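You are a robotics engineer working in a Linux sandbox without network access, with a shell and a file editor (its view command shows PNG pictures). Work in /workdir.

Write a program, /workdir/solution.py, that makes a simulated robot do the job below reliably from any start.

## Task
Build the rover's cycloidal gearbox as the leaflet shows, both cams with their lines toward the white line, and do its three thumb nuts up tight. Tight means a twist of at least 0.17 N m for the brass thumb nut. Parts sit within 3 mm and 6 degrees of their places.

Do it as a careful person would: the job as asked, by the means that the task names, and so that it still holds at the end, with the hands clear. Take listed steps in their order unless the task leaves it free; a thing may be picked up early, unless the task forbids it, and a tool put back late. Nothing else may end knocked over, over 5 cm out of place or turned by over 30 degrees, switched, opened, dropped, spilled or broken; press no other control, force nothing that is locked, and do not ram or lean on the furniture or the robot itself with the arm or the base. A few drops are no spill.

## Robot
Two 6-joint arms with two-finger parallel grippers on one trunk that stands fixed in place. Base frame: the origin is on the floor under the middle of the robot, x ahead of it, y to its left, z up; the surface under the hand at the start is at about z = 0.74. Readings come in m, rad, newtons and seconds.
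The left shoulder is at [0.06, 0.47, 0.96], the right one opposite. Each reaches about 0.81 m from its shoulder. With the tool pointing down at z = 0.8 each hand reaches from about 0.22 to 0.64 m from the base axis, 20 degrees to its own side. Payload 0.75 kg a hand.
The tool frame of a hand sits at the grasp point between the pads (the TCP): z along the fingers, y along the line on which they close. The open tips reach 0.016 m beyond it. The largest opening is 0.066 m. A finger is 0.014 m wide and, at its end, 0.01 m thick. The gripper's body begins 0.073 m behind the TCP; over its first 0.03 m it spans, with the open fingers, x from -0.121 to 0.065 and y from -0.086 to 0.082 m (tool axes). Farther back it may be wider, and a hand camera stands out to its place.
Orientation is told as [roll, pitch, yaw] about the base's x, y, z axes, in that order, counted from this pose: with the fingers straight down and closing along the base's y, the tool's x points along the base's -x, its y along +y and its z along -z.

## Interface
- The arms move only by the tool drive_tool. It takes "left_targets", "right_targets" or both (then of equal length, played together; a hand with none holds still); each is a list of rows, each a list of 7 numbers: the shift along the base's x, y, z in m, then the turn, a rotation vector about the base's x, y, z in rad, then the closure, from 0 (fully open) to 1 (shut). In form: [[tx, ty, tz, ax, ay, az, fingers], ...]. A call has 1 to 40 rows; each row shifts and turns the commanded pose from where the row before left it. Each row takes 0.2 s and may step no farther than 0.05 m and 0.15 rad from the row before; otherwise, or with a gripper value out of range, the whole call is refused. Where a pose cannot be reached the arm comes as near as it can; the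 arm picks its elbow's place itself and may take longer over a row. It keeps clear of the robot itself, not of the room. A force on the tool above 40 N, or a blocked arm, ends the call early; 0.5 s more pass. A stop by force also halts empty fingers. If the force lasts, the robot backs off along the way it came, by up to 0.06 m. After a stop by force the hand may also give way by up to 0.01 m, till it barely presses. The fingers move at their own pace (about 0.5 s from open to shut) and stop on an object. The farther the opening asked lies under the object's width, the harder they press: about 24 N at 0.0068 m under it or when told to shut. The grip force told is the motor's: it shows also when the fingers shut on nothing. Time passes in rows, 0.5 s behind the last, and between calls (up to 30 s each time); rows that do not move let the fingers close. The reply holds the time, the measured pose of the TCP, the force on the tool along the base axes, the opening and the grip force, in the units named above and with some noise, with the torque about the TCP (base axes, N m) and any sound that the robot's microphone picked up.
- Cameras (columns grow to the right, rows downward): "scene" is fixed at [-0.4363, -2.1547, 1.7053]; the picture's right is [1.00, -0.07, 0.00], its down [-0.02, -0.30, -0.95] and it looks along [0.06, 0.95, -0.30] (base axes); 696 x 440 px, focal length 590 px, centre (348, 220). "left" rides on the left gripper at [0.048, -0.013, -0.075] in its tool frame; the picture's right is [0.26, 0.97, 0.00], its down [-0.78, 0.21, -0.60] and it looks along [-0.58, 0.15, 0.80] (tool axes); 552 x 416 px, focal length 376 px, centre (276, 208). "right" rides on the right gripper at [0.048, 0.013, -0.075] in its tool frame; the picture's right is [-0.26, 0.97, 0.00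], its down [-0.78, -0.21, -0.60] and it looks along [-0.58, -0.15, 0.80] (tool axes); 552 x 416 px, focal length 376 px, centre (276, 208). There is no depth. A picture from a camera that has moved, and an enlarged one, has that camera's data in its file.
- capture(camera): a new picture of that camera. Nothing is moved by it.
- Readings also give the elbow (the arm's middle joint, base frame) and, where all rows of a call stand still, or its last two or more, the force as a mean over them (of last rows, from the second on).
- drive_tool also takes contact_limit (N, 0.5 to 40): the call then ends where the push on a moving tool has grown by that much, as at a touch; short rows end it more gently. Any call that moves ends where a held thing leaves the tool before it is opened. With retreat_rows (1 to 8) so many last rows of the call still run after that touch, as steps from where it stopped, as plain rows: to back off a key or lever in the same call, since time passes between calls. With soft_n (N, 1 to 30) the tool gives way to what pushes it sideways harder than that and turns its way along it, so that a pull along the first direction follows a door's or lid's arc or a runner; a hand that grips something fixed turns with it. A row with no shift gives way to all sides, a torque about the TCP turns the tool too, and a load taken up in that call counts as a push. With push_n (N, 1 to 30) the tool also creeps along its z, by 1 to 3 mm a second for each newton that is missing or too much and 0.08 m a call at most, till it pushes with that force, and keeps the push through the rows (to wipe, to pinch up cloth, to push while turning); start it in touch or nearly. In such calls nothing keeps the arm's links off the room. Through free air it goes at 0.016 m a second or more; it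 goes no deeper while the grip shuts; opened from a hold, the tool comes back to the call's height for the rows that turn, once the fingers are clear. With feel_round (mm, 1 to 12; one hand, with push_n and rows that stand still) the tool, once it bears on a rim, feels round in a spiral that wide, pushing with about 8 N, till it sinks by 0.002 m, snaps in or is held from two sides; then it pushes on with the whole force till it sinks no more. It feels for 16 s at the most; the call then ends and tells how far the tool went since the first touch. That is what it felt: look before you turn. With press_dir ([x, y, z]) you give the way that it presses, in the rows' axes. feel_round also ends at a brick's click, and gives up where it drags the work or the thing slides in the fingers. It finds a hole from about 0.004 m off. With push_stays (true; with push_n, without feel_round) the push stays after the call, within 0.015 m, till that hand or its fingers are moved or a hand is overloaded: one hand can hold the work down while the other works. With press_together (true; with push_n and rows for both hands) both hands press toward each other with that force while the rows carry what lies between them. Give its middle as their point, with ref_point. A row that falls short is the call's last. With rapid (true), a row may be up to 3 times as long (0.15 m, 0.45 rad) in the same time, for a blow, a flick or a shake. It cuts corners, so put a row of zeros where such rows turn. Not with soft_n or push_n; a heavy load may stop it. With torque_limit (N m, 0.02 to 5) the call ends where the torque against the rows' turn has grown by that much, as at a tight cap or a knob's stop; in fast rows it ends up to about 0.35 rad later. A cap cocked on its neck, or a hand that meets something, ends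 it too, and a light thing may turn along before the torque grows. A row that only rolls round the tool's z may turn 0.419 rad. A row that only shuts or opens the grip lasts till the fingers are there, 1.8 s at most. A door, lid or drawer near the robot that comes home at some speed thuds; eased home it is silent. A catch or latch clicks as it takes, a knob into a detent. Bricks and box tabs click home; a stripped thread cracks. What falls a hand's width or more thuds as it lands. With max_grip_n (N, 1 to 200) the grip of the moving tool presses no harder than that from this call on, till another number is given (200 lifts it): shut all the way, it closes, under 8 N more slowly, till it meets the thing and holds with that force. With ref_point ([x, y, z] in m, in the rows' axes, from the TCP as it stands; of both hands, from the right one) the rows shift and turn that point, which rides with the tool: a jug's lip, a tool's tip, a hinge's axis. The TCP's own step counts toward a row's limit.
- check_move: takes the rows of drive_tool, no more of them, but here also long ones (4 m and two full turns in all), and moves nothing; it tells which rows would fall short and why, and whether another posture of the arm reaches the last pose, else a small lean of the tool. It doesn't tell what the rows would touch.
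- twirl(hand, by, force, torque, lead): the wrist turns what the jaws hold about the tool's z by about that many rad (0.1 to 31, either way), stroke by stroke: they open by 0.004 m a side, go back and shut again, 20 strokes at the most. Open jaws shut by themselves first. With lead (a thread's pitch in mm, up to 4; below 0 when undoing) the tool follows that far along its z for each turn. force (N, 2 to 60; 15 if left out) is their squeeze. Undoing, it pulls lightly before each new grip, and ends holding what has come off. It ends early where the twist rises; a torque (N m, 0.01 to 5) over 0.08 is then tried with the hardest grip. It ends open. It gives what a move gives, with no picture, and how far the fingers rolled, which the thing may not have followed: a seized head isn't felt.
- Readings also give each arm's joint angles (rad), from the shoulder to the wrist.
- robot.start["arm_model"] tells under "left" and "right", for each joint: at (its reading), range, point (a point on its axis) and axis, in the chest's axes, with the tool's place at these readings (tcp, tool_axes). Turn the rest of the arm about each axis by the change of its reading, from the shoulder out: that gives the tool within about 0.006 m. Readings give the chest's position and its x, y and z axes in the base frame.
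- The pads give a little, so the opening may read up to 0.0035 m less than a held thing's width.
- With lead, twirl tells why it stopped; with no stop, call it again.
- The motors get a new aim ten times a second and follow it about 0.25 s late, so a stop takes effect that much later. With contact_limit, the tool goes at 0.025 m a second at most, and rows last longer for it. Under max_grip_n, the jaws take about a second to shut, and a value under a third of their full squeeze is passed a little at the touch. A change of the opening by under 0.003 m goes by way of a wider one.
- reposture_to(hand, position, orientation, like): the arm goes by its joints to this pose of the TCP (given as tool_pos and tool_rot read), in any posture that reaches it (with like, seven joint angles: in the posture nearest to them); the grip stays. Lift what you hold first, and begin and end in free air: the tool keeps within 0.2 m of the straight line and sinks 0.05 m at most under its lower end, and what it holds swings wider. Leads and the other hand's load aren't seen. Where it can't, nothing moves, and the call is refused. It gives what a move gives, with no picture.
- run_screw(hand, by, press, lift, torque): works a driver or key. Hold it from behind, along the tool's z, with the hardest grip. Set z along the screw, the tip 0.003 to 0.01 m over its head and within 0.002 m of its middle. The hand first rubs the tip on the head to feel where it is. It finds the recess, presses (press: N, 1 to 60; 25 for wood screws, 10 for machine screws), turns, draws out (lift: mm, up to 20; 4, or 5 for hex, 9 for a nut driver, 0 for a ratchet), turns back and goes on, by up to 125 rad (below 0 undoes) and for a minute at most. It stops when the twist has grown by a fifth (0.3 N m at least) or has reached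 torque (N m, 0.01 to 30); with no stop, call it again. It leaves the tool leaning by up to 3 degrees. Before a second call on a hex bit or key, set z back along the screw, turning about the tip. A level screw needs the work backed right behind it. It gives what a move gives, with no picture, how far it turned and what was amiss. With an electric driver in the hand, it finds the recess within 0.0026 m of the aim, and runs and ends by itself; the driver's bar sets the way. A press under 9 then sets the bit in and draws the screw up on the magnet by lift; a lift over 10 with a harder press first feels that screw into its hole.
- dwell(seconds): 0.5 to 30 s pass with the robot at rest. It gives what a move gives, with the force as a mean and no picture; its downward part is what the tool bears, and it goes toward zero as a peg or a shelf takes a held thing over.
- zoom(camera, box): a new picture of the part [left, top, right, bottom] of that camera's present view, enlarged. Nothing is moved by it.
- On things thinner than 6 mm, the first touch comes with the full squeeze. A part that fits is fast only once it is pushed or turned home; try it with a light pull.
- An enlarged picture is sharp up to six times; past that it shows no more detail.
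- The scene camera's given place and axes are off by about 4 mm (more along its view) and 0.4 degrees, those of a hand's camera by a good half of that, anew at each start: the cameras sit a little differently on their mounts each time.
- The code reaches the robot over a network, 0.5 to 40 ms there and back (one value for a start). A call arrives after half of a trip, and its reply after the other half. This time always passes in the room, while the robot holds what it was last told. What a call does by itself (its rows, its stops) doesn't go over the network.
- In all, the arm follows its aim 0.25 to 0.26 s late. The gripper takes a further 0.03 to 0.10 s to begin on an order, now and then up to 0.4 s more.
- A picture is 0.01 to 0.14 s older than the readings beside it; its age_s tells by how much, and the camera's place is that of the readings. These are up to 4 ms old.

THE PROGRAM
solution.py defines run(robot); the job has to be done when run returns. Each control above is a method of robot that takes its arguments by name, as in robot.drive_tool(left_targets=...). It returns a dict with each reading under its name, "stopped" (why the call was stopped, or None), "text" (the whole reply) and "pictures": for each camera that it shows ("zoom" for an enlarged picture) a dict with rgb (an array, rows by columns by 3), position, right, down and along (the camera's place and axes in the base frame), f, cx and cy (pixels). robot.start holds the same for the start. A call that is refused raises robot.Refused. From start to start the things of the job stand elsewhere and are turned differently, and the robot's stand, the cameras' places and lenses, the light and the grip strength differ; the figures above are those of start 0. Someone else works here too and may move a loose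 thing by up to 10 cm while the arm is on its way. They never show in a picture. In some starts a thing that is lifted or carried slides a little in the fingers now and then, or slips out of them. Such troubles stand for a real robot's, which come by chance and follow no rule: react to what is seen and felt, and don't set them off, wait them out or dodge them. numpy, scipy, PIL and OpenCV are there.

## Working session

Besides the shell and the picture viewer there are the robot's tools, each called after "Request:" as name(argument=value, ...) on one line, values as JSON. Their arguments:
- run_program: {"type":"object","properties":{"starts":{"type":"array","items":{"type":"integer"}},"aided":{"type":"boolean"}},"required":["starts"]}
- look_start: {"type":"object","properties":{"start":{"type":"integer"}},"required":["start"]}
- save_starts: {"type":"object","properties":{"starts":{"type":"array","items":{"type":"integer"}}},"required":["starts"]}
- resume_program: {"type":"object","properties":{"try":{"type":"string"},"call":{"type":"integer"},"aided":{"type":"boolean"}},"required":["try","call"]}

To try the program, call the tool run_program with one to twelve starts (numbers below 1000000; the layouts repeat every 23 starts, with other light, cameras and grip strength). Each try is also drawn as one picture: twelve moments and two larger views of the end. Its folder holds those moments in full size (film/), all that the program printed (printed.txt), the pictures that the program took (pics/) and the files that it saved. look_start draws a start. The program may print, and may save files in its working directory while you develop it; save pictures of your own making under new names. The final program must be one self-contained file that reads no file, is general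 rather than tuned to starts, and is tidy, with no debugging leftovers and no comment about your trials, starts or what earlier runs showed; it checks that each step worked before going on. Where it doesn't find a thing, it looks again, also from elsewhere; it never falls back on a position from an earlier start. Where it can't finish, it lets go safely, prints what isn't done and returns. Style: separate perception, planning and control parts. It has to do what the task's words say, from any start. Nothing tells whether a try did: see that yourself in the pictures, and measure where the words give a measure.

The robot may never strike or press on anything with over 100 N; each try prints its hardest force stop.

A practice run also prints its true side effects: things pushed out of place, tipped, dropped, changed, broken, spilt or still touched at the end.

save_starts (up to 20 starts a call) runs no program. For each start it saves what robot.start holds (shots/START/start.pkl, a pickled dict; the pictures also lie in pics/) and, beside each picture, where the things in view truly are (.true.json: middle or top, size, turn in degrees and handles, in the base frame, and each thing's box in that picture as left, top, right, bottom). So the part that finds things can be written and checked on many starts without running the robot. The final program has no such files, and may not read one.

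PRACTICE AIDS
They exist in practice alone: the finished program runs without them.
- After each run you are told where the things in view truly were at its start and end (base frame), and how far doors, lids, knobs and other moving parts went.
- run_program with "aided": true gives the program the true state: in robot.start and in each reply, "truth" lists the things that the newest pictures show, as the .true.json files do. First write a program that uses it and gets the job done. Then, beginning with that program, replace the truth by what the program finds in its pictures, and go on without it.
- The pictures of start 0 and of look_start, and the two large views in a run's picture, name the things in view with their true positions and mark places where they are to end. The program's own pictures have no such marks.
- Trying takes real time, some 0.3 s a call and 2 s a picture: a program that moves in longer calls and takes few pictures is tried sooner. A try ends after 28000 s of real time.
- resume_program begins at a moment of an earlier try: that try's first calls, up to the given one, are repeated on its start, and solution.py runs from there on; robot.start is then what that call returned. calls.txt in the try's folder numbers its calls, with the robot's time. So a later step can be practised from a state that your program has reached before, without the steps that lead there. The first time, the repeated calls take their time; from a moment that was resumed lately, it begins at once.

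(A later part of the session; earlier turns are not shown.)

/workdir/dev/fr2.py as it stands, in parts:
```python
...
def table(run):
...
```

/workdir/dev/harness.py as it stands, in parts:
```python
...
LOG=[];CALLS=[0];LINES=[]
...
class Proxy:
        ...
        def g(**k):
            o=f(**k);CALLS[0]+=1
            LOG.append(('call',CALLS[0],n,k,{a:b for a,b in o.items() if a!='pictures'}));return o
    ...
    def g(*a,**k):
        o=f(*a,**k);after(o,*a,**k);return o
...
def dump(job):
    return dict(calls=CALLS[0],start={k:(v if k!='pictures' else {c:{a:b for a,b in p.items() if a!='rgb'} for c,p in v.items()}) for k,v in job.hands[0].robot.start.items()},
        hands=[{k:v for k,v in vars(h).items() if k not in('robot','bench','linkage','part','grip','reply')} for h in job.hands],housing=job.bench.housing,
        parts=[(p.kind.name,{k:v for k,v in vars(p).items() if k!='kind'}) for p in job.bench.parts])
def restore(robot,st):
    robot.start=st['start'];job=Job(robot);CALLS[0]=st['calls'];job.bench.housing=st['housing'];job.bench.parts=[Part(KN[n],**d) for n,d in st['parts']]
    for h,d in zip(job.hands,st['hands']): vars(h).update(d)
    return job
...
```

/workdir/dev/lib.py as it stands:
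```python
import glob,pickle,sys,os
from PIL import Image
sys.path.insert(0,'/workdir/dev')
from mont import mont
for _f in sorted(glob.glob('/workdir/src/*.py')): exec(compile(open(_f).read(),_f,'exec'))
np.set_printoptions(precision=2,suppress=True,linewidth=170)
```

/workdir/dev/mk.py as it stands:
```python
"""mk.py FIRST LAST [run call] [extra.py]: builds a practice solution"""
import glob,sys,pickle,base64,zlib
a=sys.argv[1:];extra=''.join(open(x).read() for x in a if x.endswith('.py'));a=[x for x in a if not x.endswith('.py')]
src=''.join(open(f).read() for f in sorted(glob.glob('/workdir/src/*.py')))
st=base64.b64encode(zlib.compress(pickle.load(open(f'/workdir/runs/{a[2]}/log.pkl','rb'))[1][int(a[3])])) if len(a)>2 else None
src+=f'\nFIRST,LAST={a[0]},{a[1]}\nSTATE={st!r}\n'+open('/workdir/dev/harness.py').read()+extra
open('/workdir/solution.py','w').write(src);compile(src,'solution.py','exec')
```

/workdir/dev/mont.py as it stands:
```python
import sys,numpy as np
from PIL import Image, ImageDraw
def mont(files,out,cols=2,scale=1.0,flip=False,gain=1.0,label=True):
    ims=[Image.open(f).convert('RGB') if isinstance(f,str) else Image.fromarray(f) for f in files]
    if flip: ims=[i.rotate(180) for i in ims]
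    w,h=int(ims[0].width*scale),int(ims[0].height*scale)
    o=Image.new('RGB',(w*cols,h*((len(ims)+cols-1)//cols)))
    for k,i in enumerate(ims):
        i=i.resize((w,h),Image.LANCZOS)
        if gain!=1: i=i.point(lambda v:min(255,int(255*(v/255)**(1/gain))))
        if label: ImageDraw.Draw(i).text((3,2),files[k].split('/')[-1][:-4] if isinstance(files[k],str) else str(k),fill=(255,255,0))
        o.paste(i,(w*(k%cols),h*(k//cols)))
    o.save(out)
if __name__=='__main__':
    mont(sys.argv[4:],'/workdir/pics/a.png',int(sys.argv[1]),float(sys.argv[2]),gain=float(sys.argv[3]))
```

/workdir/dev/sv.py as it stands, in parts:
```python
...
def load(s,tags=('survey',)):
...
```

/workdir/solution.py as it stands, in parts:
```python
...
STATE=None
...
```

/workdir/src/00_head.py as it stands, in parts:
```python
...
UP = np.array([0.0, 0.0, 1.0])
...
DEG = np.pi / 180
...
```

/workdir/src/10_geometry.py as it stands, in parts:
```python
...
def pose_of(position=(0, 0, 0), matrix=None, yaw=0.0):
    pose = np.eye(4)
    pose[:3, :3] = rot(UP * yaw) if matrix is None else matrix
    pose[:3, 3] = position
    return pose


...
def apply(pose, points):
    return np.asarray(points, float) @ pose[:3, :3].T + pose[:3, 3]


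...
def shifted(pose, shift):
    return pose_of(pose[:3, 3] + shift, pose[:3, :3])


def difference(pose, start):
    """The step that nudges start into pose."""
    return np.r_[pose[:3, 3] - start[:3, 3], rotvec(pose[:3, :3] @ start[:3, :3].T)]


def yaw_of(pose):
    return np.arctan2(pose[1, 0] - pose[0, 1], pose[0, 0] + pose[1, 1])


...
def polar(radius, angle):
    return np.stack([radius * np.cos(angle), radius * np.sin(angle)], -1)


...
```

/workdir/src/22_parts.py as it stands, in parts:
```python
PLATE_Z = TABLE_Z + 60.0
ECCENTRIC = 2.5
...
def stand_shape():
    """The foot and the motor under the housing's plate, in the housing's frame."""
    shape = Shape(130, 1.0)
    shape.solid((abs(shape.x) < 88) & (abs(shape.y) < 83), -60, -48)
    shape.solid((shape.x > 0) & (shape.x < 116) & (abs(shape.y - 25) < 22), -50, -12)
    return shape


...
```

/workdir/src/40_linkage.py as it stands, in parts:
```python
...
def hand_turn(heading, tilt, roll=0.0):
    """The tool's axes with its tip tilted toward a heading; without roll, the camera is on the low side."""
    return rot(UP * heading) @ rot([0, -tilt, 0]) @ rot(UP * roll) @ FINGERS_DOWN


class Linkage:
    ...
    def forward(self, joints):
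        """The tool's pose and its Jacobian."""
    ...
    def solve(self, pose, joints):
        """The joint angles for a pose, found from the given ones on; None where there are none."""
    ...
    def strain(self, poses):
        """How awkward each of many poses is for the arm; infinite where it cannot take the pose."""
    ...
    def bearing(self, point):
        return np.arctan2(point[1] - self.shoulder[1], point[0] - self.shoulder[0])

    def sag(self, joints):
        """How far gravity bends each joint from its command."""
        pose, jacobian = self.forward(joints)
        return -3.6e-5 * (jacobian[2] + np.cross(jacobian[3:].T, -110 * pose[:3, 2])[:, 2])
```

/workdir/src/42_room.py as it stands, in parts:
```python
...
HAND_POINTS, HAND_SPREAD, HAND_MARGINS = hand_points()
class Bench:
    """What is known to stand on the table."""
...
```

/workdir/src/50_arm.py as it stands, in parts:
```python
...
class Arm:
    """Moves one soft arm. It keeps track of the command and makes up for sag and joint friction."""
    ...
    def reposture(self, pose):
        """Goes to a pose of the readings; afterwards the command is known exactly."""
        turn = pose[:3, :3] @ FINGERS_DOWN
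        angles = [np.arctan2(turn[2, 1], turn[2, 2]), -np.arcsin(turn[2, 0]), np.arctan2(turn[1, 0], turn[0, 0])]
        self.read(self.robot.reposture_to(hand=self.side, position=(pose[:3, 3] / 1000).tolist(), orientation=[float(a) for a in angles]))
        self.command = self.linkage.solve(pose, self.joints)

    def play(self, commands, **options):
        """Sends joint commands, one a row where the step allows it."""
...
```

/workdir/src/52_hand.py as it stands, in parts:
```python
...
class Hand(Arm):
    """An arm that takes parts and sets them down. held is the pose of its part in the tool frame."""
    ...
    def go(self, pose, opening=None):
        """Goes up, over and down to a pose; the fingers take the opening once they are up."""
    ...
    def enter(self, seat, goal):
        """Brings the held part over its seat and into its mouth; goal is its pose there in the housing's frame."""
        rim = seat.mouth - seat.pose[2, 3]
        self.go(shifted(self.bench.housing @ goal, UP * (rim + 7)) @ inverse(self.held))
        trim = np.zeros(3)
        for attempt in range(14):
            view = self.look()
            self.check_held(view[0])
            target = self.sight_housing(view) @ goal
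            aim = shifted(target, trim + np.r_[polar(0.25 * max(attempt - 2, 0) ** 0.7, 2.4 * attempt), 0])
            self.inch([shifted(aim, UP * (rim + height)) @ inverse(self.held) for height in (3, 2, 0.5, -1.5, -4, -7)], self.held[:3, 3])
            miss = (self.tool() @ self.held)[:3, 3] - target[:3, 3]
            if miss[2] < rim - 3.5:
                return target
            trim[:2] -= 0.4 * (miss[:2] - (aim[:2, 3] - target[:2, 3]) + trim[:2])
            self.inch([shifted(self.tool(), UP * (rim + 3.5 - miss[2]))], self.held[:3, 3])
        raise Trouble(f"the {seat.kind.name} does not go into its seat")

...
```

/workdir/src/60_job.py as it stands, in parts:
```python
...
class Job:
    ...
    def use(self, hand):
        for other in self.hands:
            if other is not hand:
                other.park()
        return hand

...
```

```bash
cd /workdir && sed -i 's/^PLATE_Z = TABLE_Z + 60.0/PLATE_Z = TABLE_Z + 56.0/' src/22_parts.py && sed -i 's/shape.solid((abs(shape.x) < 88) & (abs(shape.y) < 83), -60, -48)/shape.solid((abs(shape.x) < 88) \& (abs(shape.y) < 83), -56, -46)/' src/22_parts.py && sed -i 's/for height in (3, 2, 0.5, -1.5, -4, -7)\]/for height in (3, 2, 0.5, -1.5, -4, -8, -14)]/' src/52_hand.py && python dev/mk.py 0 15
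```

```text
(no output)
```

Request:
run_program(starts=[6,0,9])

```text
start 6: the program ran to its end; ended at 297 s after 150 calls; force stops 0; side effects: none; picture: runs/016_start6/film.png
truly, at the start (base frame, m): ball bearing middle [0.382, 0.226, 0.744], turned 31.0 degrees; orange lobed disc middle [0.236, -0.019, 0.744], turned 8.0 degrees; red cam middle [0.235, -0.152, 0.744], turned -43.0 degrees; ball bearing middle [0.351, 0.173, 0.744], turned -103.0 degrees; blue lobed disc middle [0.479, -0.147, 0.744], turned -53.0 degrees; white roller middle [0.268, 0.318, 0.751], turned -163.0 degrees; white roller middle [0.397, 0.274, 0.751], turned 4.0 degrees; white roller middle [0.513, 0.293, 0.751], turned 148.0 degrees; white roller middle [0.387, 0.363, 0.751], turned -27.0 degrees; output hub middle [0.533, 0.044, 0.763], turned -148.0 degrees; green gearbox cover middle [0.395, -0.323, 0.744], turned -25.0 degrees; brass thumb nut middle [0.278, 0.052, 0.748], turned -142.0 degrees; brass thumb nut middle [0.332, 0.291, 0.748], turned -104.0 degrees; brass thumb nut middle [0.285, -0.091, 0.748], turned -63.0 degrees; gearbox leaflet middle [0.696, -0.005, 0.873], turned -94.0 degrees
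truly, at the end (base frame, m): gold cam middle [0.4, -0.002, 0.8], turned -87.0 degrees; ball bearing middle [0.401, -0.003, 0.8], turned -105.0 degrees; blue lobed disc middle [0.479, -0.147, 0.744], turned -53.0 degrees; output hub middle [0.533, 0.044, 0.763], turned -148.0 degrees; green gearbox cover middle [0.395, -0.323, 0.744], turned -25.0 degrees; brass thumb nut middle [0.278, 0.052, 0.748], turned -142.0 degrees; brass thumb nut middle [0.285, -0.091, 0.748], turned -63.0 degrees
18 parts [401.12   1.46]
Traceback (most recent call last):
  File "solution.py", line 1580, in run
    job.fill(seat);states[CALLS[0]]=pickle.dumps(dump(job));note('STATE',n+1)
    ~~~~~~~~^^^^^^
  File "solution.py", line 1511, in fill
    raise Trouble("not there")
<run_path>.Trouble: not there

start 0: the program ran to its end; ended at 214 s after 105 calls; force stops 0; side effects: none; picture: runs/016_start0/film.png
truly, at the start (base frame, m): ball bearing middle [0.329, -0.073, 0.744], turned 72.0 degrees; orange lobed disc middle [0.398, 0.292, 0.744], turned 38.0 degrees; red cam middle [0.395, -0.195, 0.744], turned -34.0 degrees; ball bearing middle [0.514, -0.304, 0.744], turned -61.0 degrees; blue lobed disc middle [0.49, -0.219, 0.744], turned 167.0 degrees; white roller middle [0.478, 0.301, 0.751], turned 126.0 degrees; white roller middle [0.567, 0.367, 0.751], turned 75.0 degrees; white roller middle [0.519, 0.246, 0.751], turned -129.0 degrees; white roller middle [0.321, 0.126, 0.751], turned 136.0 degrees; white roller middle [0.548, 0.123, 0.751], turned -97.0 degrees; white roller middle [0.648, 0.239, 0.751], turned 3.0 degrees; white roller middle [0.373, 0.077, 0.751], turned -170.0 degrees; output hub middle [0.431, 0.158, 0.763], turned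 -77.0 degrees; green gearbox cover middle [0.402, -0.416, 0.744], turned 160.0 degrees; brass thumb nut middle [0.607, 0.016, 0.748], turned -168.0 degrees; brass thumb nut middle [0.362, 0.18, 0.748], turned 2.0 degrees
truly, at the end (base frame, m): gold cam middle [0.289, 0.236, 0.744], turned -33.0 degrees; orange lobed disc middle [0.398, 0.292, 0.744], turned 38.0 degrees; ball bearing middle [0.514, -0.304, 0.744], turned -61.0 degrees; blue lobed disc middle [0.49, -0.219, 0.744], turned 167.0 degrees; white roller middle [0.321, 0.126, 0.751], turned 136.0 degrees; output hub middle [0.431, 0.158, 0.763], turned -77.0 degrees; green gearbox cover middle [0.402, -0.416, 0.744], turned 160.0 degrees; brass thumb nut middle [0.362, 0.18, 0.748], turned 2.0 degrees; brass thumb nut middle [0.325, -0.122, 0.748], turned -126.0 degrees
18 parts [450.38 -45.29]
Traceback (most recent call last):
  File "solution.py", line 1580, in run
    job.fill(seat);states[CALLS[0]]=pickle.dumps(dump(job));note('STATE',n+1)
    ~~~~~~~~^^^^^^
  File "solution.py", line 1512, in fill
    hand.take(move)
    ~~~~~~~~~^^^^^^
  File "solution.py", line 1373, in take
    raise Trouble(f"the fingers do not get down beside the {part.kind.name}")
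<run_path>.Trouble: the fingers do not get down beside the gold cam

start 9: the program ran to its end; ended at 341 s after 165 calls; force stops 0; side effects: none; picture: runs/016_start9/film.png
truly, at the start (base frame, m): gold cam middle [0.351, 0.038, 0.744], turned -59.0 degrees; ball bearing middle [0.379, -0.08, 0.744], turned -158.0 degrees; orange lobed disc middle [0.525, 0.405, 0.744], turned 57.0 degrees; red cam middle [0.608, -0.127, 0.744], turned 27.0 degrees; ball bearing middle [0.537, -0.115, 0.744], turned -133.0 degrees; blue lobed disc middle [0.403, -0.229, 0.744], turned 87.0 degrees; white roller middle [0.454, 0.359, 0.751], turned 22.0 degrees; white roller middle [0.372, 0.25, 0.751], turned 106.0 degrees; white roller middle [0.407, 0.324, 0.751], turned 169.0 degrees; white roller middle [0.374, 0.204, 0.751], turned 27.0 degrees; white roller middle [0.434, 0.407, 0.751], turned 80.0 degrees; white roller middle [0.572, 0.242, 0.751], turned -76.0 degrees; white roller middle [0.527, 0.319, 0.751], turned -152.0 degrees; output hub middle [0.432, 0.471, 0.763], turned -92.0 degrees; green gearbox cover middle [0.517, -0.291, 0.744], turned 90.0 degrees; brass thumb nut middle [0.598, 0.369, 0.748], turned -17.0 degrees
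truly, at the end (base frame, m): gold cam middle [0.5, 0.048, 0.8], turned -97.0 degrees; ball bearing middle [0.5, 0.047, 0.8], turned -150.0 degrees; orange lobed disc middle [0.501, 0.047, 0.8], turned 30.0 degrees; red cam middle [0.608, -0.127, 0.744], turned 27.0 degrees; ball bearing middle [0.537, -0.115, 0.744], turned -133.0 degrees; blue lobed disc middle [0.403, -0.229, 0.744], turned 87.0 degrees; output hub middle [0.432, 0.471, 0.763], turned -92.0 degrees; green gearbox cover middle [0.517, -0.291, 0.744], turned 90.0 degrees; gearbox leaflet middle [0.775, 0.02, 0.873], turned -97.0 degrees
18 parts [498.16  50.74]
Traceback (most recent call last):
  File "solution.py", line 1580, in run
    job.fill(seat);states[CALLS[0]]=pickle.dumps(dump(job));note('STATE',n+1)
    ~~~~~~~~^^^^^^
  File "solution.py", line 1512, in fill
    hand.take(move)
    ~~~~~~~~~^^^^^^
  File "solution.py", line 1373, in take
    raise Trouble(f"the fingers do not get down beside the {part.kind.name}")
<run_path>.Trouble: the fingers do not get down beside the red cam
```

```bash
cd /workdir && sed -n '6,200p' runs/016_start9/notes.txt | cut -c1-90 | paste - - | column -t -s$'\t' | cut -c1-170; echo; sed -n '6,22p' runs/016_start0/notes.txt| paste - - | cut -c1-170; tail -4 runs/016_start6/notes.txt
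```

```text
86 MOVE gold cam left tilt -20 cost 1.91 w 17.20 drop 0.00 seat [287. 238.]	89  locate 0.93 260 [ 0.98  0.24 -0.8 ] 0.0
91  locate 0.91 261 [ 0.01 -0.16 -0.83] -0.8	92  inch [-1.75  3.78 32.22] [0.94 0.87 0.35]
93  inch [-4.03  6.52 28.22] [1.43 1.38 0.71]	94  locate 0.92 260 [ 0.06 -0.05 -0.39] 0.3
95  inch [-3.92  5.93 31.06] [1.41 1.51 0.44]	96  inch [-5.21  6.84 27.66] [1.59 1.79 0.44]
97  locate 0.90 260 [ 0.13 -0.19 -0.35] 0.5	98  inch [-3.51  4.79 32.42] [0.98 1.23 0.59]
99  inch [-6.24  9.49 27.69] [2.19 2.   0.93]	100  locate 0.90 247 [-0.03 -0.1  -0.29] -1.2
101  inch [-4.8   7.68 31.43] [2.13 1.93 0.89]	102  inch [-7.5  10.44 27.55] [2.9  2.63 0.96]
103  locate 0.88 243 [-0.01  0.39 -0.25] -0.1	104  inch [-6.78 10.23 31.39] [2.91 2.57 1.16]
105  inch [-7.75 12.11 28.45] [3.31 2.77 1.39]	
147  opening 66.00 66.30 0.00
148 STATE 3
148 MOVE red cam right tilt 6 cost 0.41 w 17.20 drop 0.00 seat [ 236. -151.]
150  locate 0.06 249 [-6.45 -9.15 -0.02] 44.8bash: column: command not found
```

```bash
cd /workdir && cat > dev/nt.sh <<'EOF'
#!/bin/bash
# nt.sh run from to : notes, compact
awk -v a=$2 -v b=$3 '$1>=a && $1<=b' /workdir/runs/$1/notes.txt | tr -s ' ' | sed 's/\[ /[/g;s/ \]/]/g' | awk '{ if ($2=="MOVE"||$2=="STATE"||$2=="held") printf "\n"; printf "%s; ", $0 }'; echo
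EOF
chmod +x dev/nt.sh; dev/nt.sh 016_start9 84 175 | cut -c1-420; cd dev; python -c "
from lib import *
L,S=pickle.load(open('/workdir/runs/016_start0/log.pkl','rb'))
print([e[4]['text'] for e in L if e[0]=='call' and e[1]==92][0][:900])
L,S=pickle.load(open('/workdir/runs/016_start9/log.pkl','rb'));print(yaw_of(pickle.loads(S[min(S)])['housing'])/DEG)
"
```

```text
89 STATE; 
89 MOVE gold cam left tilt 12 cost 0.70 w 17.20 drop 0.00 seat [348. 39.]; 92 locate 0.97 270 [1.28 -0.76 -1.01] 4.3; 94 locate 0.99 269 [0.62 0.18 -0.16] 0.3; 95 inch [0.66 -1.37 -0.01] [0.85 0.53 0.25]; 96 inch [1.01 -1.08 -0.36] [0.02 -0.12 0.23]; 97 inch [-0.35 0.34 -0.23] [0.51 0.31 0.08]; 98 opening 0.00 15.50 33.00; 
99 held 0.99 179 [-0.15 0.07 -0.25] [0.03 0.27 0.07]; 
101 held 0.74 181 [0.44 0.08 -0.04] [-0.39 0.13 0.35]; 101 housing [-0.22 0.08 -0.19] [-0.02 0.09 -0.01]; 102 inch [0.69 -0.76 5.3] [0.97 0.12 0.33]; 104 sink -1.39; 105 opening 19.70 19.50 0.10; 
106 STATE 1; 
106 MOVE ball bearing left tilt 18 cost 1.16 w 25.10 drop 0.00 seat [377. -80.]; 109 locate 0.93 567 [0.21 0.02 -0.18] 6.7; 111 locate 0.95 565 [0.03 -0.37 -0.18] -4.2; 112 inch [0.56 0.77 -1.42] [0.34 -0.11 -0.02]; 113 inch [0.53 -0.41 -0.82] [0.09 0. 0.14]; 114 inch [1.48 -2.3 2.77] [-0.22 -0.15 0.14]; 115 inch [0.1 0.16 0.2] [0.67 0.37 -0.]; 116 inch [-1.04 2.01 -6.37] [1.24 0.78 0.24]; 117 locate 0.94 553 [0.45 0
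120 held 0.90 441 [-0.32 0.07 -0.11] [0.05 0.03 -0.02]; 
122 held 0.98 443 [-0.02 0.01 0.12] [0.1 0.04 -0.03]; 122 housing [-0.29 0.16 -0.08] [0.04 0. -0.]; 123 inch [2.09 -2.12 9.02] [0.16 0.03 0.07]; 126 sink -1.92; 127 opening 27.60 27.40 0.10; 
128 STATE 2; 
128 MOVE orange disc left tilt 18 cost 6.17 w 64.20 drop 4.50 seat [523. 404.]; 131 locate 0.99 830 [0.07 2.15 -0.25] 0.5; 133 locate 0.98 777 [-0.15 0.04 -0.05] -0.0; 134 inch [-0.18 0.77 -1.48] [0.1 0.17 0.16]; 135 inch [-0.06 0.53 -1.37] [0. 0.11 0.16]; 136 inch [-0.6 0.31 -1.16] [-0.08 0.26 0.22]; 137 inch [1.75 0.99 -1.1] [0.16 -0.3 0.41]; 138 opening 0.00 62.60 32.80; 
139 held 0.98 775 [0.03 -0.09 0.12] [-0.12 0.02 -0.19]; 
141 held 0.98 774 [0.11 -0.03 -0.11] [0.06 0.07 0.04]; 141 housing [-0.23 0.13 0.02] [0. 0.12 -0.05]; 142 inch [1.56 -1.36 5.49] [0.88 -0.51 -0.03]; 142 sink -5.01; 143 opening 66.00 65.90 0.20; 
144 STATE 3; 
144 MOVE red cam right tilt -20 cost 2.82 w 17.20 drop 0.00 stage [606. -127.]; 147 locate 0.86 236 [0.49 0.17 -1.95] 4.0; 149 locate 0.88 233 [-0.31 0.01 -1.28] 3.1; 150 inch [-0.1 0.34 2.83] [-0.11 -0.17 0.43]; 151 inch [0.33 -0.02 2.8] [-0.21 -0.11 0.09]; 152 inch [2.47 0.65 3.04] [0.11 -0.25 -0.01]; 153 inch [-1.71 0.15 -4.99] [-0.01 0.85 0.15]; 154 locate 0.89 233 [0.04 -0.3 -0.09] 0.1; 155 inch [0.19 1.21 3.24]
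time_s: 200.2
left_tool_pos: [0.2765, 0.2354, 0.7858]
left_tool_rot: [0.002, 0.323, -2.663]
left_force: [0.7, 1.3, 3.2]
left_wrist_torque: [0.14, 0.03, -0.04]
left_gripper_width: 0.026
left_finger_force: 0.0
left_joint angles: [1.025, 0.305, 0.0, 2.269, -0.574, 0.621, -1.159]
left_elbow: [0.1327, 0.3444, 1.2286]
left hand out of reach, approached as far as the arm can: row 2 (row 2: the arm would meet the robot's body; short by 0.005 m and 0.0 rad)
right_tool_pos: [0.2855, -0.4472, 1.0309]
right_tool_rot: [-0.023, 0.019, -0.04]
right_force: [-2.7, -1.1, -0.4]
right_wrist_torque: [0.08, 0.11, 0.02]
right_gripper_width: 0.0654
right_finger_force: 0.0
right_joint angles: [0.119, -0.419, 0.0, 2.082, -0.019, 1.503, 0.159]
right_elbow: [-0.0091, -0.4776, 1.2583]
left joints allow a turn about the tool's z of: [1.745, -4.189]
chest position: [0.0, 0.0001, 0.96]
chest axes: [[1.0, 0.0, 0.0], [0.
-89.7941749364466
```

View /workdir/runs/016_start0/film.png

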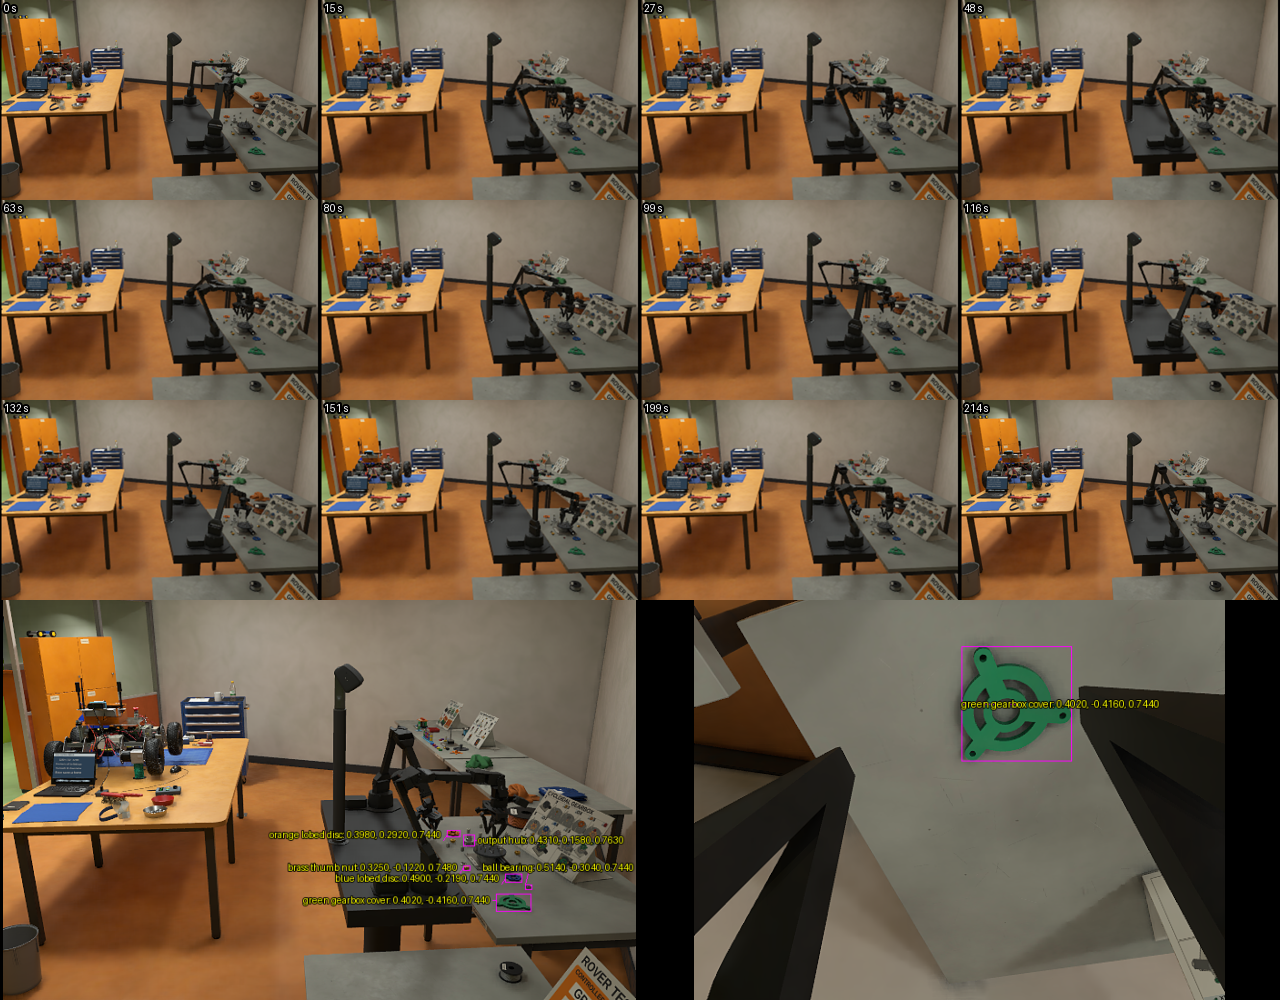

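```bash
cd /workdir && dev/nt.sh 016_start6 84 175 | grep -v '^[0-9]* STATE' | cut -c1-330; python dev/mont.py 2 0.8 1.2 $(ls runs/016_start6/pics/*.png | tail -1) $(ls runs/016_start9/pics/*.png | tail -2 | head -1)
```

```text
86 locate 0.98 269 [4.36 6.61 -0.82] 2.4; 88 locate 0.98 268 [-0.29 -0.16 -0.54] 0.2; 89 inch [1.01 -0.63 -0.43] [-0.29 0.29 -0.23]; 90 opening 0.00 15.60 30.00; 
91 held 1.00 169 [0.16 0.07 -0.18] [-0.02 0.46 0.3]; 
93 held 1.00 168 [0.12 0.04 -0.15] [0.07 -0.56 0.23]; 93 housing [-0.07 -0.42 0.27] [0.1 0.09 0.02]; 94 inch [3.03 -2.81 12.79] [-1. -1.06 0.21]; 95 inch [-1.77 2.24 -2.49] [0.2 0.12 -0.2]; 
96 held 1.00 170 [-0.01 -0. -0.05] [0. 0.18 0.29]; 96 housing [-0.15 -0.46 0.16] [0.11 0.04 -0.]; 97 inch [1.86 -1.1 1.65] [-0.19 -0.11 0.21]; 98 sink -0.75; 99 opening 19.70 20.10 1.10; 
100 MOVE ball bearing left tilt 6 cost 0.38 w 25.10 drop 0.00 seat [346. 169.]; 103 locate 0.93 567 [4.53 4.43 -0.13] 1.7; 105 locate 0.96 568 [0. 0.19 -0.42] -5.8; 106 inch [-0.15 -0. -1.02] [0.07 0.16 -0.07]; 107 inch [1.62 -0.62 -0.87] [-0.24 -0.29 0.08]; 108 inch [-0.22 0.08 -0.93] [-0.02 0.09 -0.12]; 109 inch [0.65 0.25 -0.
111 held 0.94 448 [-0.19 0.12 -0.31] [0.13 0.02 -0.01]; 
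113 held 0.97 449 [0. -0. 0.16] [0.04 -0.03 -0.]; 113 housing [0.13 -0.26 -0.02] [-0.11 0.11 -0.41]; 114 inch [0.78 -0.81 5.87] [0.28 -0.66 -0.09]; 114 sink -0.13; 115 opening 27.60 27.50 0.20; 
116 MOVE orange disc right tilt -10 cost 2.27 w 64.20 drop 0.00 seat [234. -20.]; 119 locate 0.92 869 [3.64 2.38 -0.1] -0.1; 121 locate 0.97 796 [0.09 -0.43 0.23] 0.1; 122 inch [-0.31 0.72 2.29] [-0.11 0.67 -0.08]; 123 inch [0.29 1.42 2.79] [-0.11 0.67 -0.08]; 124 inch [-0.5 0.49 2.45] [-0.55 1.13 0.27]; 125 inch [0.19 0.49 1.94
140 held 0.97 776 [1.09 -0.25 -1.38] [0.07 0.09 -0.7]; 
142 held 0.98 775 [0.09 0.04 -0.22] [-0.13 0.27 -0.02]; 142 housing [-0.24 0.11 0.19] [0. 0.05 0.03]; 143 inch [4.13 3.76 13.81] [-0. -0.86 0.07]; 144 inch [0.42 -0.55 -0.36] [-0.46 0. -0.28]; 
145 held 0.98 775 [-0.01 0. -0.06] [-0.02 -0.16 0.01]; 145 housing [-0.39 -0. 0.11] [-0.09 0.02 0.04]; 146 inch [2.07 0.74 6.34] [-0.08 -0.84 -0.09]; 146 sink 0.34; 147 opening 66.00 66.30 0.00; 
148 MOVE red cam right tilt 6 cost 0.41 w 17.20 drop 0.00 seat [236. -151.]; 150 locate 0.06 249 [-6.45 -9.15 -0.02] 44.8; 
```

View /workdir/pics/a.png

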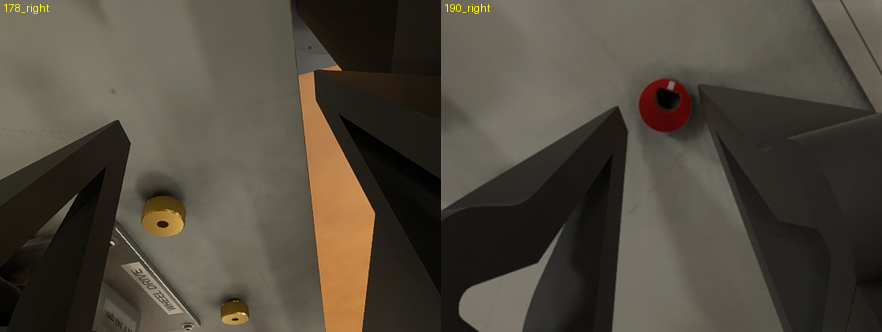

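```bash
cd /workdir/dev && python -c "
from lib import *
for r in ('016_start6','016_start9','016_start0'):
  L,S=pickle.load(open(f'/workdir/runs/{r}/log.pkl','rb'))
  for e in L:
    if e[0]=='call' and 'out of reach' in e[4].get('text',''): print(r,e[1],[l for l in e[4]['text'].split('\n') if 'out of reach' in l][0][58:200], list(e[4].keys())[-8:] if e[1]==92 else '')
" | head -14
cat > x6.py <<'EOF'
def run(robot):
    b=Bench();a=Hand(robot,'left',b);r=Hand(robot,'right',b);r.reposture(r.home);a.reposture(a.home);out=[];rng=np.random.default_rng(1);first=0
    while len(out)<420:
        T=pose_of((rng.uniform(190,340),rng.uniform(-60,560),rng.uniform(745,900)),hand_turn(rng.uniform(-3.1,3.1),rng.uniform(-.6,.6)))
        if not np.isfinite(a.linkage.strain(T)): continue
        d=difference(T,a.home);o=robot.check_move(left_targets=[[*(d[:3]/1000).tolist(),*d[3:].tolist(),0.]])
        out.append((T,o['text']))
    pickle.dump(out,open('deck.pkl','wb'));print(out[0][1][:400],'\n',[t for _,t in out if 'body' in t][0][:500])
EOF
cd ..; python dev/mk.py 0 0 dev/x6.py
```

```text
016_start0 90 row 2 (row 2: the arm would meet the robot's body; short by 0.007 m and 0.0 rad) 
016_start0 92 row 2 (row 2: the arm would meet the robot's body; short by 0.005 m and 0.0 rad) ['right_wrist_torque', 'right_gripper_width', 'right_finger_force', 'right_joint angles', 'right_elbow', "left joints allow a turn about the tool's z of", 'chest position', 'chest axes']
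016_start0 95 row 5 (row 5: the arm would meet the robot's body; short by 0.003 m and 0.0 rad) 
016_start0 98 row 5 (row 5: the arm would meet the robot's body; short by 0.003 m and 0.0 rad) 
016_start0 101 row 5 (row 5: the arm would meet the robot's body; short by 0.003 m and 0.0 rad) 
016_start0 104 row 5 (row 5: the arm would meet the robot's body; short by 0.003 m and 0.0 rad) 
```

Request:
run_program(starts=[6])

```text
start 6: the program ran to its end; ended at 19 s after 422 calls; force stops 0; side effects: none; picture: runs/017_start6/film.png
truly, at the start (base frame, m): ball bearing middle [0.382, 0.226, 0.744], turned 31.0 degrees; orange lobed disc middle [0.236, -0.019, 0.744], turned 8.0 degrees; red cam middle [0.235, -0.152, 0.744], turned -43.0 degrees; ball bearing middle [0.351, 0.173, 0.744], turned -103.0 degrees; blue lobed disc middle [0.479, -0.147, 0.744], turned -53.0 degrees; white roller middle [0.268, 0.318, 0.751], turned -163.0 degrees; white roller middle [0.397, 0.274, 0.751], turned 4.0 degrees; white roller middle [0.513, 0.293, 0.751], turned 148.0 degrees; white roller middle [0.387, 0.363, 0.751], turned -27.0 degrees; output hub middle [0.533, 0.044, 0.763], turned -148.0 degrees; green gearbox cover middle [0.395, -0.323, 0.744], turned -25.0 degrees; brass thumb nut middle [0.278, 0.052, 0.748], turned -142.0 degrees; brass thumb nut middle [0.332, 0.291, 0.748], turned -104.0 degrees; brass thumb nut middle [0.285, -0.091, 0.748], turned -63.0 degrees; gearbox leaflet middle [0.696, -0.005, 0.873], turned -94.0 degrees
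truly, at the end (base frame, m): ball bearing middle [0.382, 0.226, 0.744], turned 31.0 degrees; ball bearing middle [0.351, 0.173, 0.744], turned -103.0 degrees; white roller middle [0.268, 0.318, 0.751], turned -163.0 degrees; white roller middle [0.397, 0.274, 0.751], turned 4.0 degrees; white roller middle [0.513, 0.293, 0.751], turned 148.0 degrees; white roller middle [0.387, 0.363, 0.751], turned -27.0 degrees; output hub middle [0.533, 0.044, 0.763], turned -148.0 degrees; green gearbox cover middle [0.395, -0.323, 0.744], turned -25.0 degrees; brass thumb nut middle [0.332, 0.291, 0.748], turned -104.0 degrees
every row is in reach 
 left hand would fall short: row 1 (row 1: the arm would meet the robot's body; short by 0.033 m and 0.105 rad; no clear posture reaches the last pose from here)
```

```bash
cd /workdir/dev && cat > t10.py <<'EOF'
from lib import *
D=pickle.load(open('/workdir/runs/017_start6/deck.pkl','rb'));T=np.array([d[0] for d in D]);bad=np.array(['body' in d[1] for d in D]);other=[d[1][:150] for d in D if 'body' not in d[1] and 'every' not in d[1]];print(bad.sum(),len(other),other[:3])
loc=HAND_POINTS+66*np.outer(HAND_SPREAD,[0,1,0]);P=loc@T[:,:3,:3].transpose(0,2,1)+T[:,None,:3,3]
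res=[]
for zt in range(800,940,5):
  for zb in (600,720,760,780,800):
    for xe in range(130,240,5):
        hit=((P[...,0]<xe)&(P[...,2]<zt)&(P[...,2]>zb)).any(1);res.append(((hit!=bad).sum(),(bad&~hit).sum(),xe,zt,zb))
print(sorted(res)[:8]);print(sorted(r for r in res if r[1]==0)[:5]);print(sorted(r for r in res if r[1]<=2)[:5])
_,_,xe,zt,zb=sorted(res)[0];hit=((P[...,0]<xe)&(P[...,2]<zt)&(P[...,2]>zb)).any(1)
for k in np.flatnonzero(bad&~hit): print(T[k,:3,3].round(),T[k,:3,0].round(1),T[k,:3,2].round(1),D[k][1][60:120])
EOF
python t10.py
```

```text
60 30 ['left hand would fall short: row 1 (row 1: joint 6 at its end (1 is at the shoulder); short by 0.084 m and 0.646 rad; another posture of the arm reache', 'left hand would fall short: row 1 (row 1: joint 6 at its end (1 is at the shoulder); short by 0.176 m and 0.977 rad; another posture of the arm reache', 'left hand would fall short: row 1 (row 1: joint 6 at its end (1 is at the shoulder); short by 0.169 m and 0.873 rad; another posture of the arm reache']
[(np.int64(8), np.int64(4), 180, 830, 600), (np.int64(8), np.int64(4), 180, 830, 720), (np.int64(8), np.int64(4), 180, 830, 760), (np.int64(8), np.int64(4), 180, 830, 780), (np.int64(8), np.int64(4), 180, 830, 800), (np.int64(9), np.int64(6), 175, 830, 600), (np.int64(9), np.int64(6), 175, 830, 720), (np.int64(9), np.int64(6), 175, 830, 760)]
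[(np.int64(19), np.int64(0), 185, 835, 600), (np.int64(19), np.int64(0), 185, 835, 720), (np.int64(19), np.int64(0), 185, 835, 760), (np.int64(19), np.int64(0), 185, 835, 780), (np.int64(19), np.int64(0), 185, 835, 800)]
[(np.int64(11), np.int64(2), 175, 845, 600), (np.int64(11), np.int64(2), 175, 845, 720), (np.int64(11), np.int64(2), 175, 845, 760), (np.int64(11), np.int64(2), 175, 845, 780), (np.int64(11), np.int64(2), 175, 845, 800)]
[213. 283. 851.] [ 0.2 -1.  -0.1] [-0.  0. -1.]  the robot's body; short by 0.004 m and 0.035 rad; no clear 
[214. 187. 815.] [-0.7 -0.5  0.5] [-0.4 -0.3 -0.8]  the robot's body; short by 0.003 m and 0.0 rad; no clear po
[193. 170. 849.] [-0.8  0.6  0.1] [-0.1  0.  -1. ]  the robot's body; short by 0.012 m and 0.017 rad; no clear 
[217. 159. 851.] [ 0.   0.9 -0.4] [-0.  -0.4 -0.9]  the robot's body; short by 0.006 m and 0.035 rad; no clear 
```

```bash
cd /workdir && cat > dev/x7.py <<'EOF'
def run(robot):
    robot=Proxy(robot);job=restore(robot,pickle.loads(zlib.decompress(base64.b64decode(STATE))));a=job.use(job.hands[1]);states={83:pickle.dumps(dump(job))}
    try:
      for xy,tilt in(((560,-230),0),((600,-230),.5)):
        b=a.linkage.bearing(xy);T=pose_of((*xy,765),hand_turn(b,tilt));a.go(T,0);out=np.r_[polar(1,b),0];side=np.cross(UP,out)
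        for dz,dr,dt in((12,0,0),(25,-4,0),(40,-10,0),(55,-16,0),(70,-22,0),(70,-35,0),(70,-50,0),(70,-30,0),(70,-10,0),(70,-25,15),(70,-25,30),(70,-25,-15),(70,-25,-30),(40,-10,0),(0,0,0)):
            q=a.linkage.solve(shifted(T,-UP*dz+out*dr+side*dt),a.joints+a.offsets);c=q-a.offsets-a.linkage.sag(q);a.play([(c+a.command)/2,c,c,c,c])
    except Exception: print(traceback.format_exc()[-500:])
    pickle.dump((LOG,states),open('log.pkl','wb'))
EOF
python dev/mk.py 0 0 016_start6 83 dev/x7.py
```

```text
(no output)
```

Request:
resume_program(try="016_start6", call=83)

```text
start 6: the program ran to its end; ended at 153 s after 6 calls; force stops 1, the hardest at 54 N; side effects: none; picture: runs/018_start6/film.png
truly, at the start (base frame, m): ball bearing middle [0.382, 0.226, 0.744], turned 31.0 degrees; orange lobed disc middle [0.236, -0.019, 0.744], turned 8.0 degrees; red cam middle [0.235, -0.152, 0.744], turned -43.0 degrees; ball bearing middle [0.351, 0.173, 0.744], turned -103.0 degrees; blue lobed disc middle [0.479, -0.147, 0.744], turned -53.0 degrees; white roller middle [0.268, 0.318, 0.751], turned -163.0 degrees; white roller middle [0.397, 0.274, 0.751], turned 4.0 degrees; white roller middle [0.513, 0.293, 0.751], turned 148.0 degrees; white roller middle [0.387, 0.363, 0.751], turned -27.0 degrees; output hub middle [0.533, 0.044, 0.763], turned -148.0 degrees; green gearbox cover middle [0.395, -0.323, 0.744], turned -25.0 degrees; brass thumb nut middle [0.278, 0.052, 0.748], turned -142.0 degrees; brass thumb nut middle [0.332, 0.291, 0.748], turned -104.0 degrees; brass thumb nut middle [0.285, -0.091, 0.748], turned -63.0 degrees; gearbox leaflet middle [0.696, -0.005, 0.873], turned -94.0 degrees
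truly, at the end (base frame, m): ball bearing middle [0.382, 0.226, 0.744], turned 31.0 degrees; ball bearing middle [0.351, 0.173, 0.744], turned -103.0 degrees; blue lobed disc middle [0.479, -0.147, 0.744], turned -53.0 degrees; white roller middle [0.268, 0.318, 0.751], turned -163.0 degrees; white roller middle [0.397, 0.274, 0.751], turned 4.0 degrees; white roller middle [0.513, 0.293, 0.751], turned 148.0 degrees; white roller middle [0.387, 0.363, 0.751], turned -27.0 degrees; output hub middle [0.533, 0.044, 0.763], turned -148.0 degrees; green gearbox cover middle [0.395, -0.323, 0.744], turned -25.0 degrees; brass thumb nut middle [0.332, 0.291, 0.748], turned -104.0 degrees; gearbox leaflet middle [0.705, -0.006, 0.873], turned -92.0 degrees
play([(c+a.command)/2,c,c,c,c])
                                                                                                          ~~~~~~^^^^^^^^^^^^^^^^^^^^^^^^^^^
  File "solution.py", line 1218, in play
    raise Trouble(f"the {self.side} arm was stopped: {self.reply['stopped']}")
<run_path>.Trouble: the right arm was stopped: stopped in row 2 (right hand): the force on the tool passed its limit at 54 N (the readings are from after the stop); the commanded pose is now the measured one
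```

```bash
cd /workdir/dev && python fr2.py 018_start6 0 200 | cut -c1-170; cat > t11.py <<'EOF'
from fr2 import *
import json
print([t for c in('scene','left','right') for t in json.load(open(f'/workdir/shots/6/pics/000_{c}.true.json'))['things'] if 'leaflet' in t['name']][:1])
loc=HAND_POINTS+66*np.outer(HAND_SPREAD,[0,1,0]);rows=[]
for d in table('016_start6'):
    if d['c']>83: break
    a=d['arm'];best=None
    for T in d['cmds']:
        P=apply(T,loc);g=(696+(P[:,2]-873)*.58-P[:,0]);g[(abs(P[:,1])>220)|(P[:,2]>1010)]=999;k=g.argmin()
        if best is None or g[k]<best[0]: best=(round(g[k]),d['c'],d['side'],P[k].round(),T[:3,3].round())
    rows.append(best)
for r in sorted(rows,key=lambda r:r[0])[:5]: print(r)
EOF
python t11.py
```

```text
84 146 554 q-c [ 5 17 10 -1  3  0] sag [20 10  0] tau [0.48 0.92 2.53 0.27 1.87 0.09] F [-8.8 -3.1  1.6]
85 147 555 q-c [ 5 12  7 -1  1  1] sag [20 10  0] tau [0.1  0.13 2.86 0.08 2.38 0.07] F [-11.9  -5.4   4.1]
86 149 554 q-c [  5   5 -15  -1  12  -1] sag [20 10  0] tau [ 0.1  -7.68 -5.18  0.03 -1.12  0.05] F [ 6.   3.2 11.8]
87 150 549 q-c [  4 -20 -21   0  22  -1] sag [20 10  0] tau [  0.32 -12.59  -6.4    0.12   0.     0.04] F [ 1.2  1.3 22.9]
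88 152 546 q-c [  4 -42 -34   0  41  -2] sag [20 10  0] tau [  0.11 -19.8   -9.02   0.05   0.85   0.05] F [-2.1 -0.7 37.8]
89 153 545 q-c [  4 -63 -51  -2  62   0] sag [20 10  0] tau [ -0.01 -13.08  -5.79   0.02   0.53   0.04] F [-2.6 -1.2 25. ]
[{'name': 'gearbox leaflet', 'centre': [0.696, -0.005, 0.873], 'size': [0.42, 0.193, 0.265], 'yaw': -94.0, 'tilt': 0, 'foot_top_z': [0.74, 1.005], 'box': [519, 196, 616, 281]}]
(188, 70, 'right', array([ 555., -146.,  953.]), array([ 517., -150.,  962.]))
(190, 29, 'left', array([554., 142., 956.]), array([517., 147., 964.]))
(193, 72, 'right', array([ 552., -149.,  958.]), array([ 515., -152.,  967.]))
(197, 31, 'left', array([550., 146., 962.]), array([512., 151., 970.]))
(256, 58, 'right', array([ 501., -127.,  980.]), array([443., -62., 924.]))
```

```bash
cd /workdir/dev && cat > fr3.py <<'EOF'
from lib import *
class R: pass
def data(run):
    L,S=pickle.load(open(f'/workdir/runs/{run}/log.pkl','rb'));st=pickle.loads(S[min(S)]);r=R();r.start=st['start'];arms={h:Arm(r,h) for h in('left','right')};last={};out=[];txt={e[1]:e[4].get('text','') for e in L if e[0]=='call'}
    for e in L:
        if e[0]=='follow':
            _,c,side,path,q,held=e[:6];a=arms[side];T,J=a.linkage.forward(path[-1])
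            if side in last and 'out of reach' not in txt[c]:
                full=np.vstack([last[side],path]);d=np.diff(full,axis=0);down=T[2,3]<a.linkage.forward(full[-2])[0][2,3]
                if not(held and down and len(path)<9) and T[2,3]>756:
                    lev=lambda v:np.cross(J[3:].T,v)[:,2]
                    out.append(dict(run=run,c=c,side=side,err=q-path[-1],d=d,sag=a.linkage.sag(path[-1]),Jz=J[2],lz=lev(T[:3,2]),lx=lev(T[:3,0]),q=path[-1],n=len(path),held=held))
            last[side]=q
    return out
if __name__=='__main__':
  D=sum((data(r) for r in sys.argv[1:]),[])
  for j in range(6):
    for key in sorted({(d['run'],d['side']) for d in D}):
        E=[d for d in D if (d['run'],d['side'])==key and abs(d['d'][-1][j])>2e-3]
        if len(E)<10: continue
        s=np.array([np.sign(d['d'][-1][j]) for d in E]);y=np.array([d['err'][j] for d in E])*1e3
        X=np.c_[np.ones(len(E)),s];c=np.linalg.lstsq(X,y,rcond=None)[0];print('%s%s %.1f %.1f/%.1f'%(key[0][-1],key[1][0],*c,(y-X@c).std()),end=' | ')
    E=[d for d in D if abs(d['d'][-1][j])>2e-3];s=np.array([np.sign(d['d'][-1][j]) for d in E]);y=np.array([d['err'][j] for d in E])*1e3
    X=np.c_[np.ones(len(E)),s,[d['Jz'][j]/300 for d in E],[d['lz'][j] for d in E],[d['lx'][j] for d in E],s*np.array([abs(d['Jz'][j])/300 for d in E]),[np.clip(d['d'][-1][j]*20,-1,1) for d in E]]
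    c=np.linalg.solve(X.T@X+.1*np.eye(7),X.T@y);print('\n  joint',j,len(E),c,'%.1f -> %.1f'%(y.std(),(y-X@c).std()))
EOF
python fr3.py 016_start6 016_start9 016_start0
```

```text
0l -0.5 0.3/0.8 | 0r -1.3 -0.1/2.0 | 6l -0.1 -0.6/1.9 | 6r -1.1 -1.1/3.5 | 9l -0.6 -0.2/2.4 | 9r -0.8 -0.6/2.1 | 
  joint 0 97 [-0.72 -0.76  0.    0.    0.    0.    1.77] 2.4 -> 2.4
0l -19.2 -21.0/37.0 | 0r -2.0 1.1/2.7 | 6l 1.6 1.8/3.8 | 6r 1.9 -0.5/5.0 | 9l 5.2 -1.1/4.9 | 9r 4.2 1.2/5.0 | 
  joint 1 154 [-46.03   0.42 -27.77  18.71   2.29   3.01 -38.53] 17.2 -> 11.4
0l 1.4 2.3/5.9 | 0r 2.2 0.3/4.2 | 6l 4.1 0.2/6.3 | 6r -5.9 2.1/5.6 | 9l -6.3 4.1/5.7 | 9r -3.4 5.8/7.7 | 
  joint 2 131 [-4.47 -2.93 -2.35  6.04  1.23  6.45 -1.91] 7.9 -> 7.2
0l 26.1 -26.2/49.7 | 6l 0.1 -0.2/2.7 | 6r 1.8 -0.1/3.3 | 9l -1.4 -0.2/2.8 | 9r 1.0 -1.0/3.0 | 
  joint 3 86 [  -0.44   14.5    -1.92   -3.02    1.1     6.91 -115.25] 27.2 -> 9.7
0l 20.5 -20.0/46.5 | 0r -0.7 1.6/4.5 | 6l -4.8 -1.7/4.6 | 6r 4.7 0.3/5.1 | 9l 3.1 0.6/5.0 | 9r 0.8 1.6/5.2 | 
  joint 4 157 [  6.72   7.28   6.88   9.71  -3.56  16.01 -47.19] 21.2 -> 17.1
0l -21.6 -20.7/48.3 | 0r -0.5 -0.2/3.3 | 6l 0.4 0.8/4.4 | 6r -1.2 -1.4/3.6 | 9l 2.3 0.5/3.9 | 9r -2.4 -0.9/2.7 | 
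  joint 5 140 [ -4.29   9.34   0.24  -0.08  44.18  -0.15 -38.7 ] 23.5 -> 20.3
```

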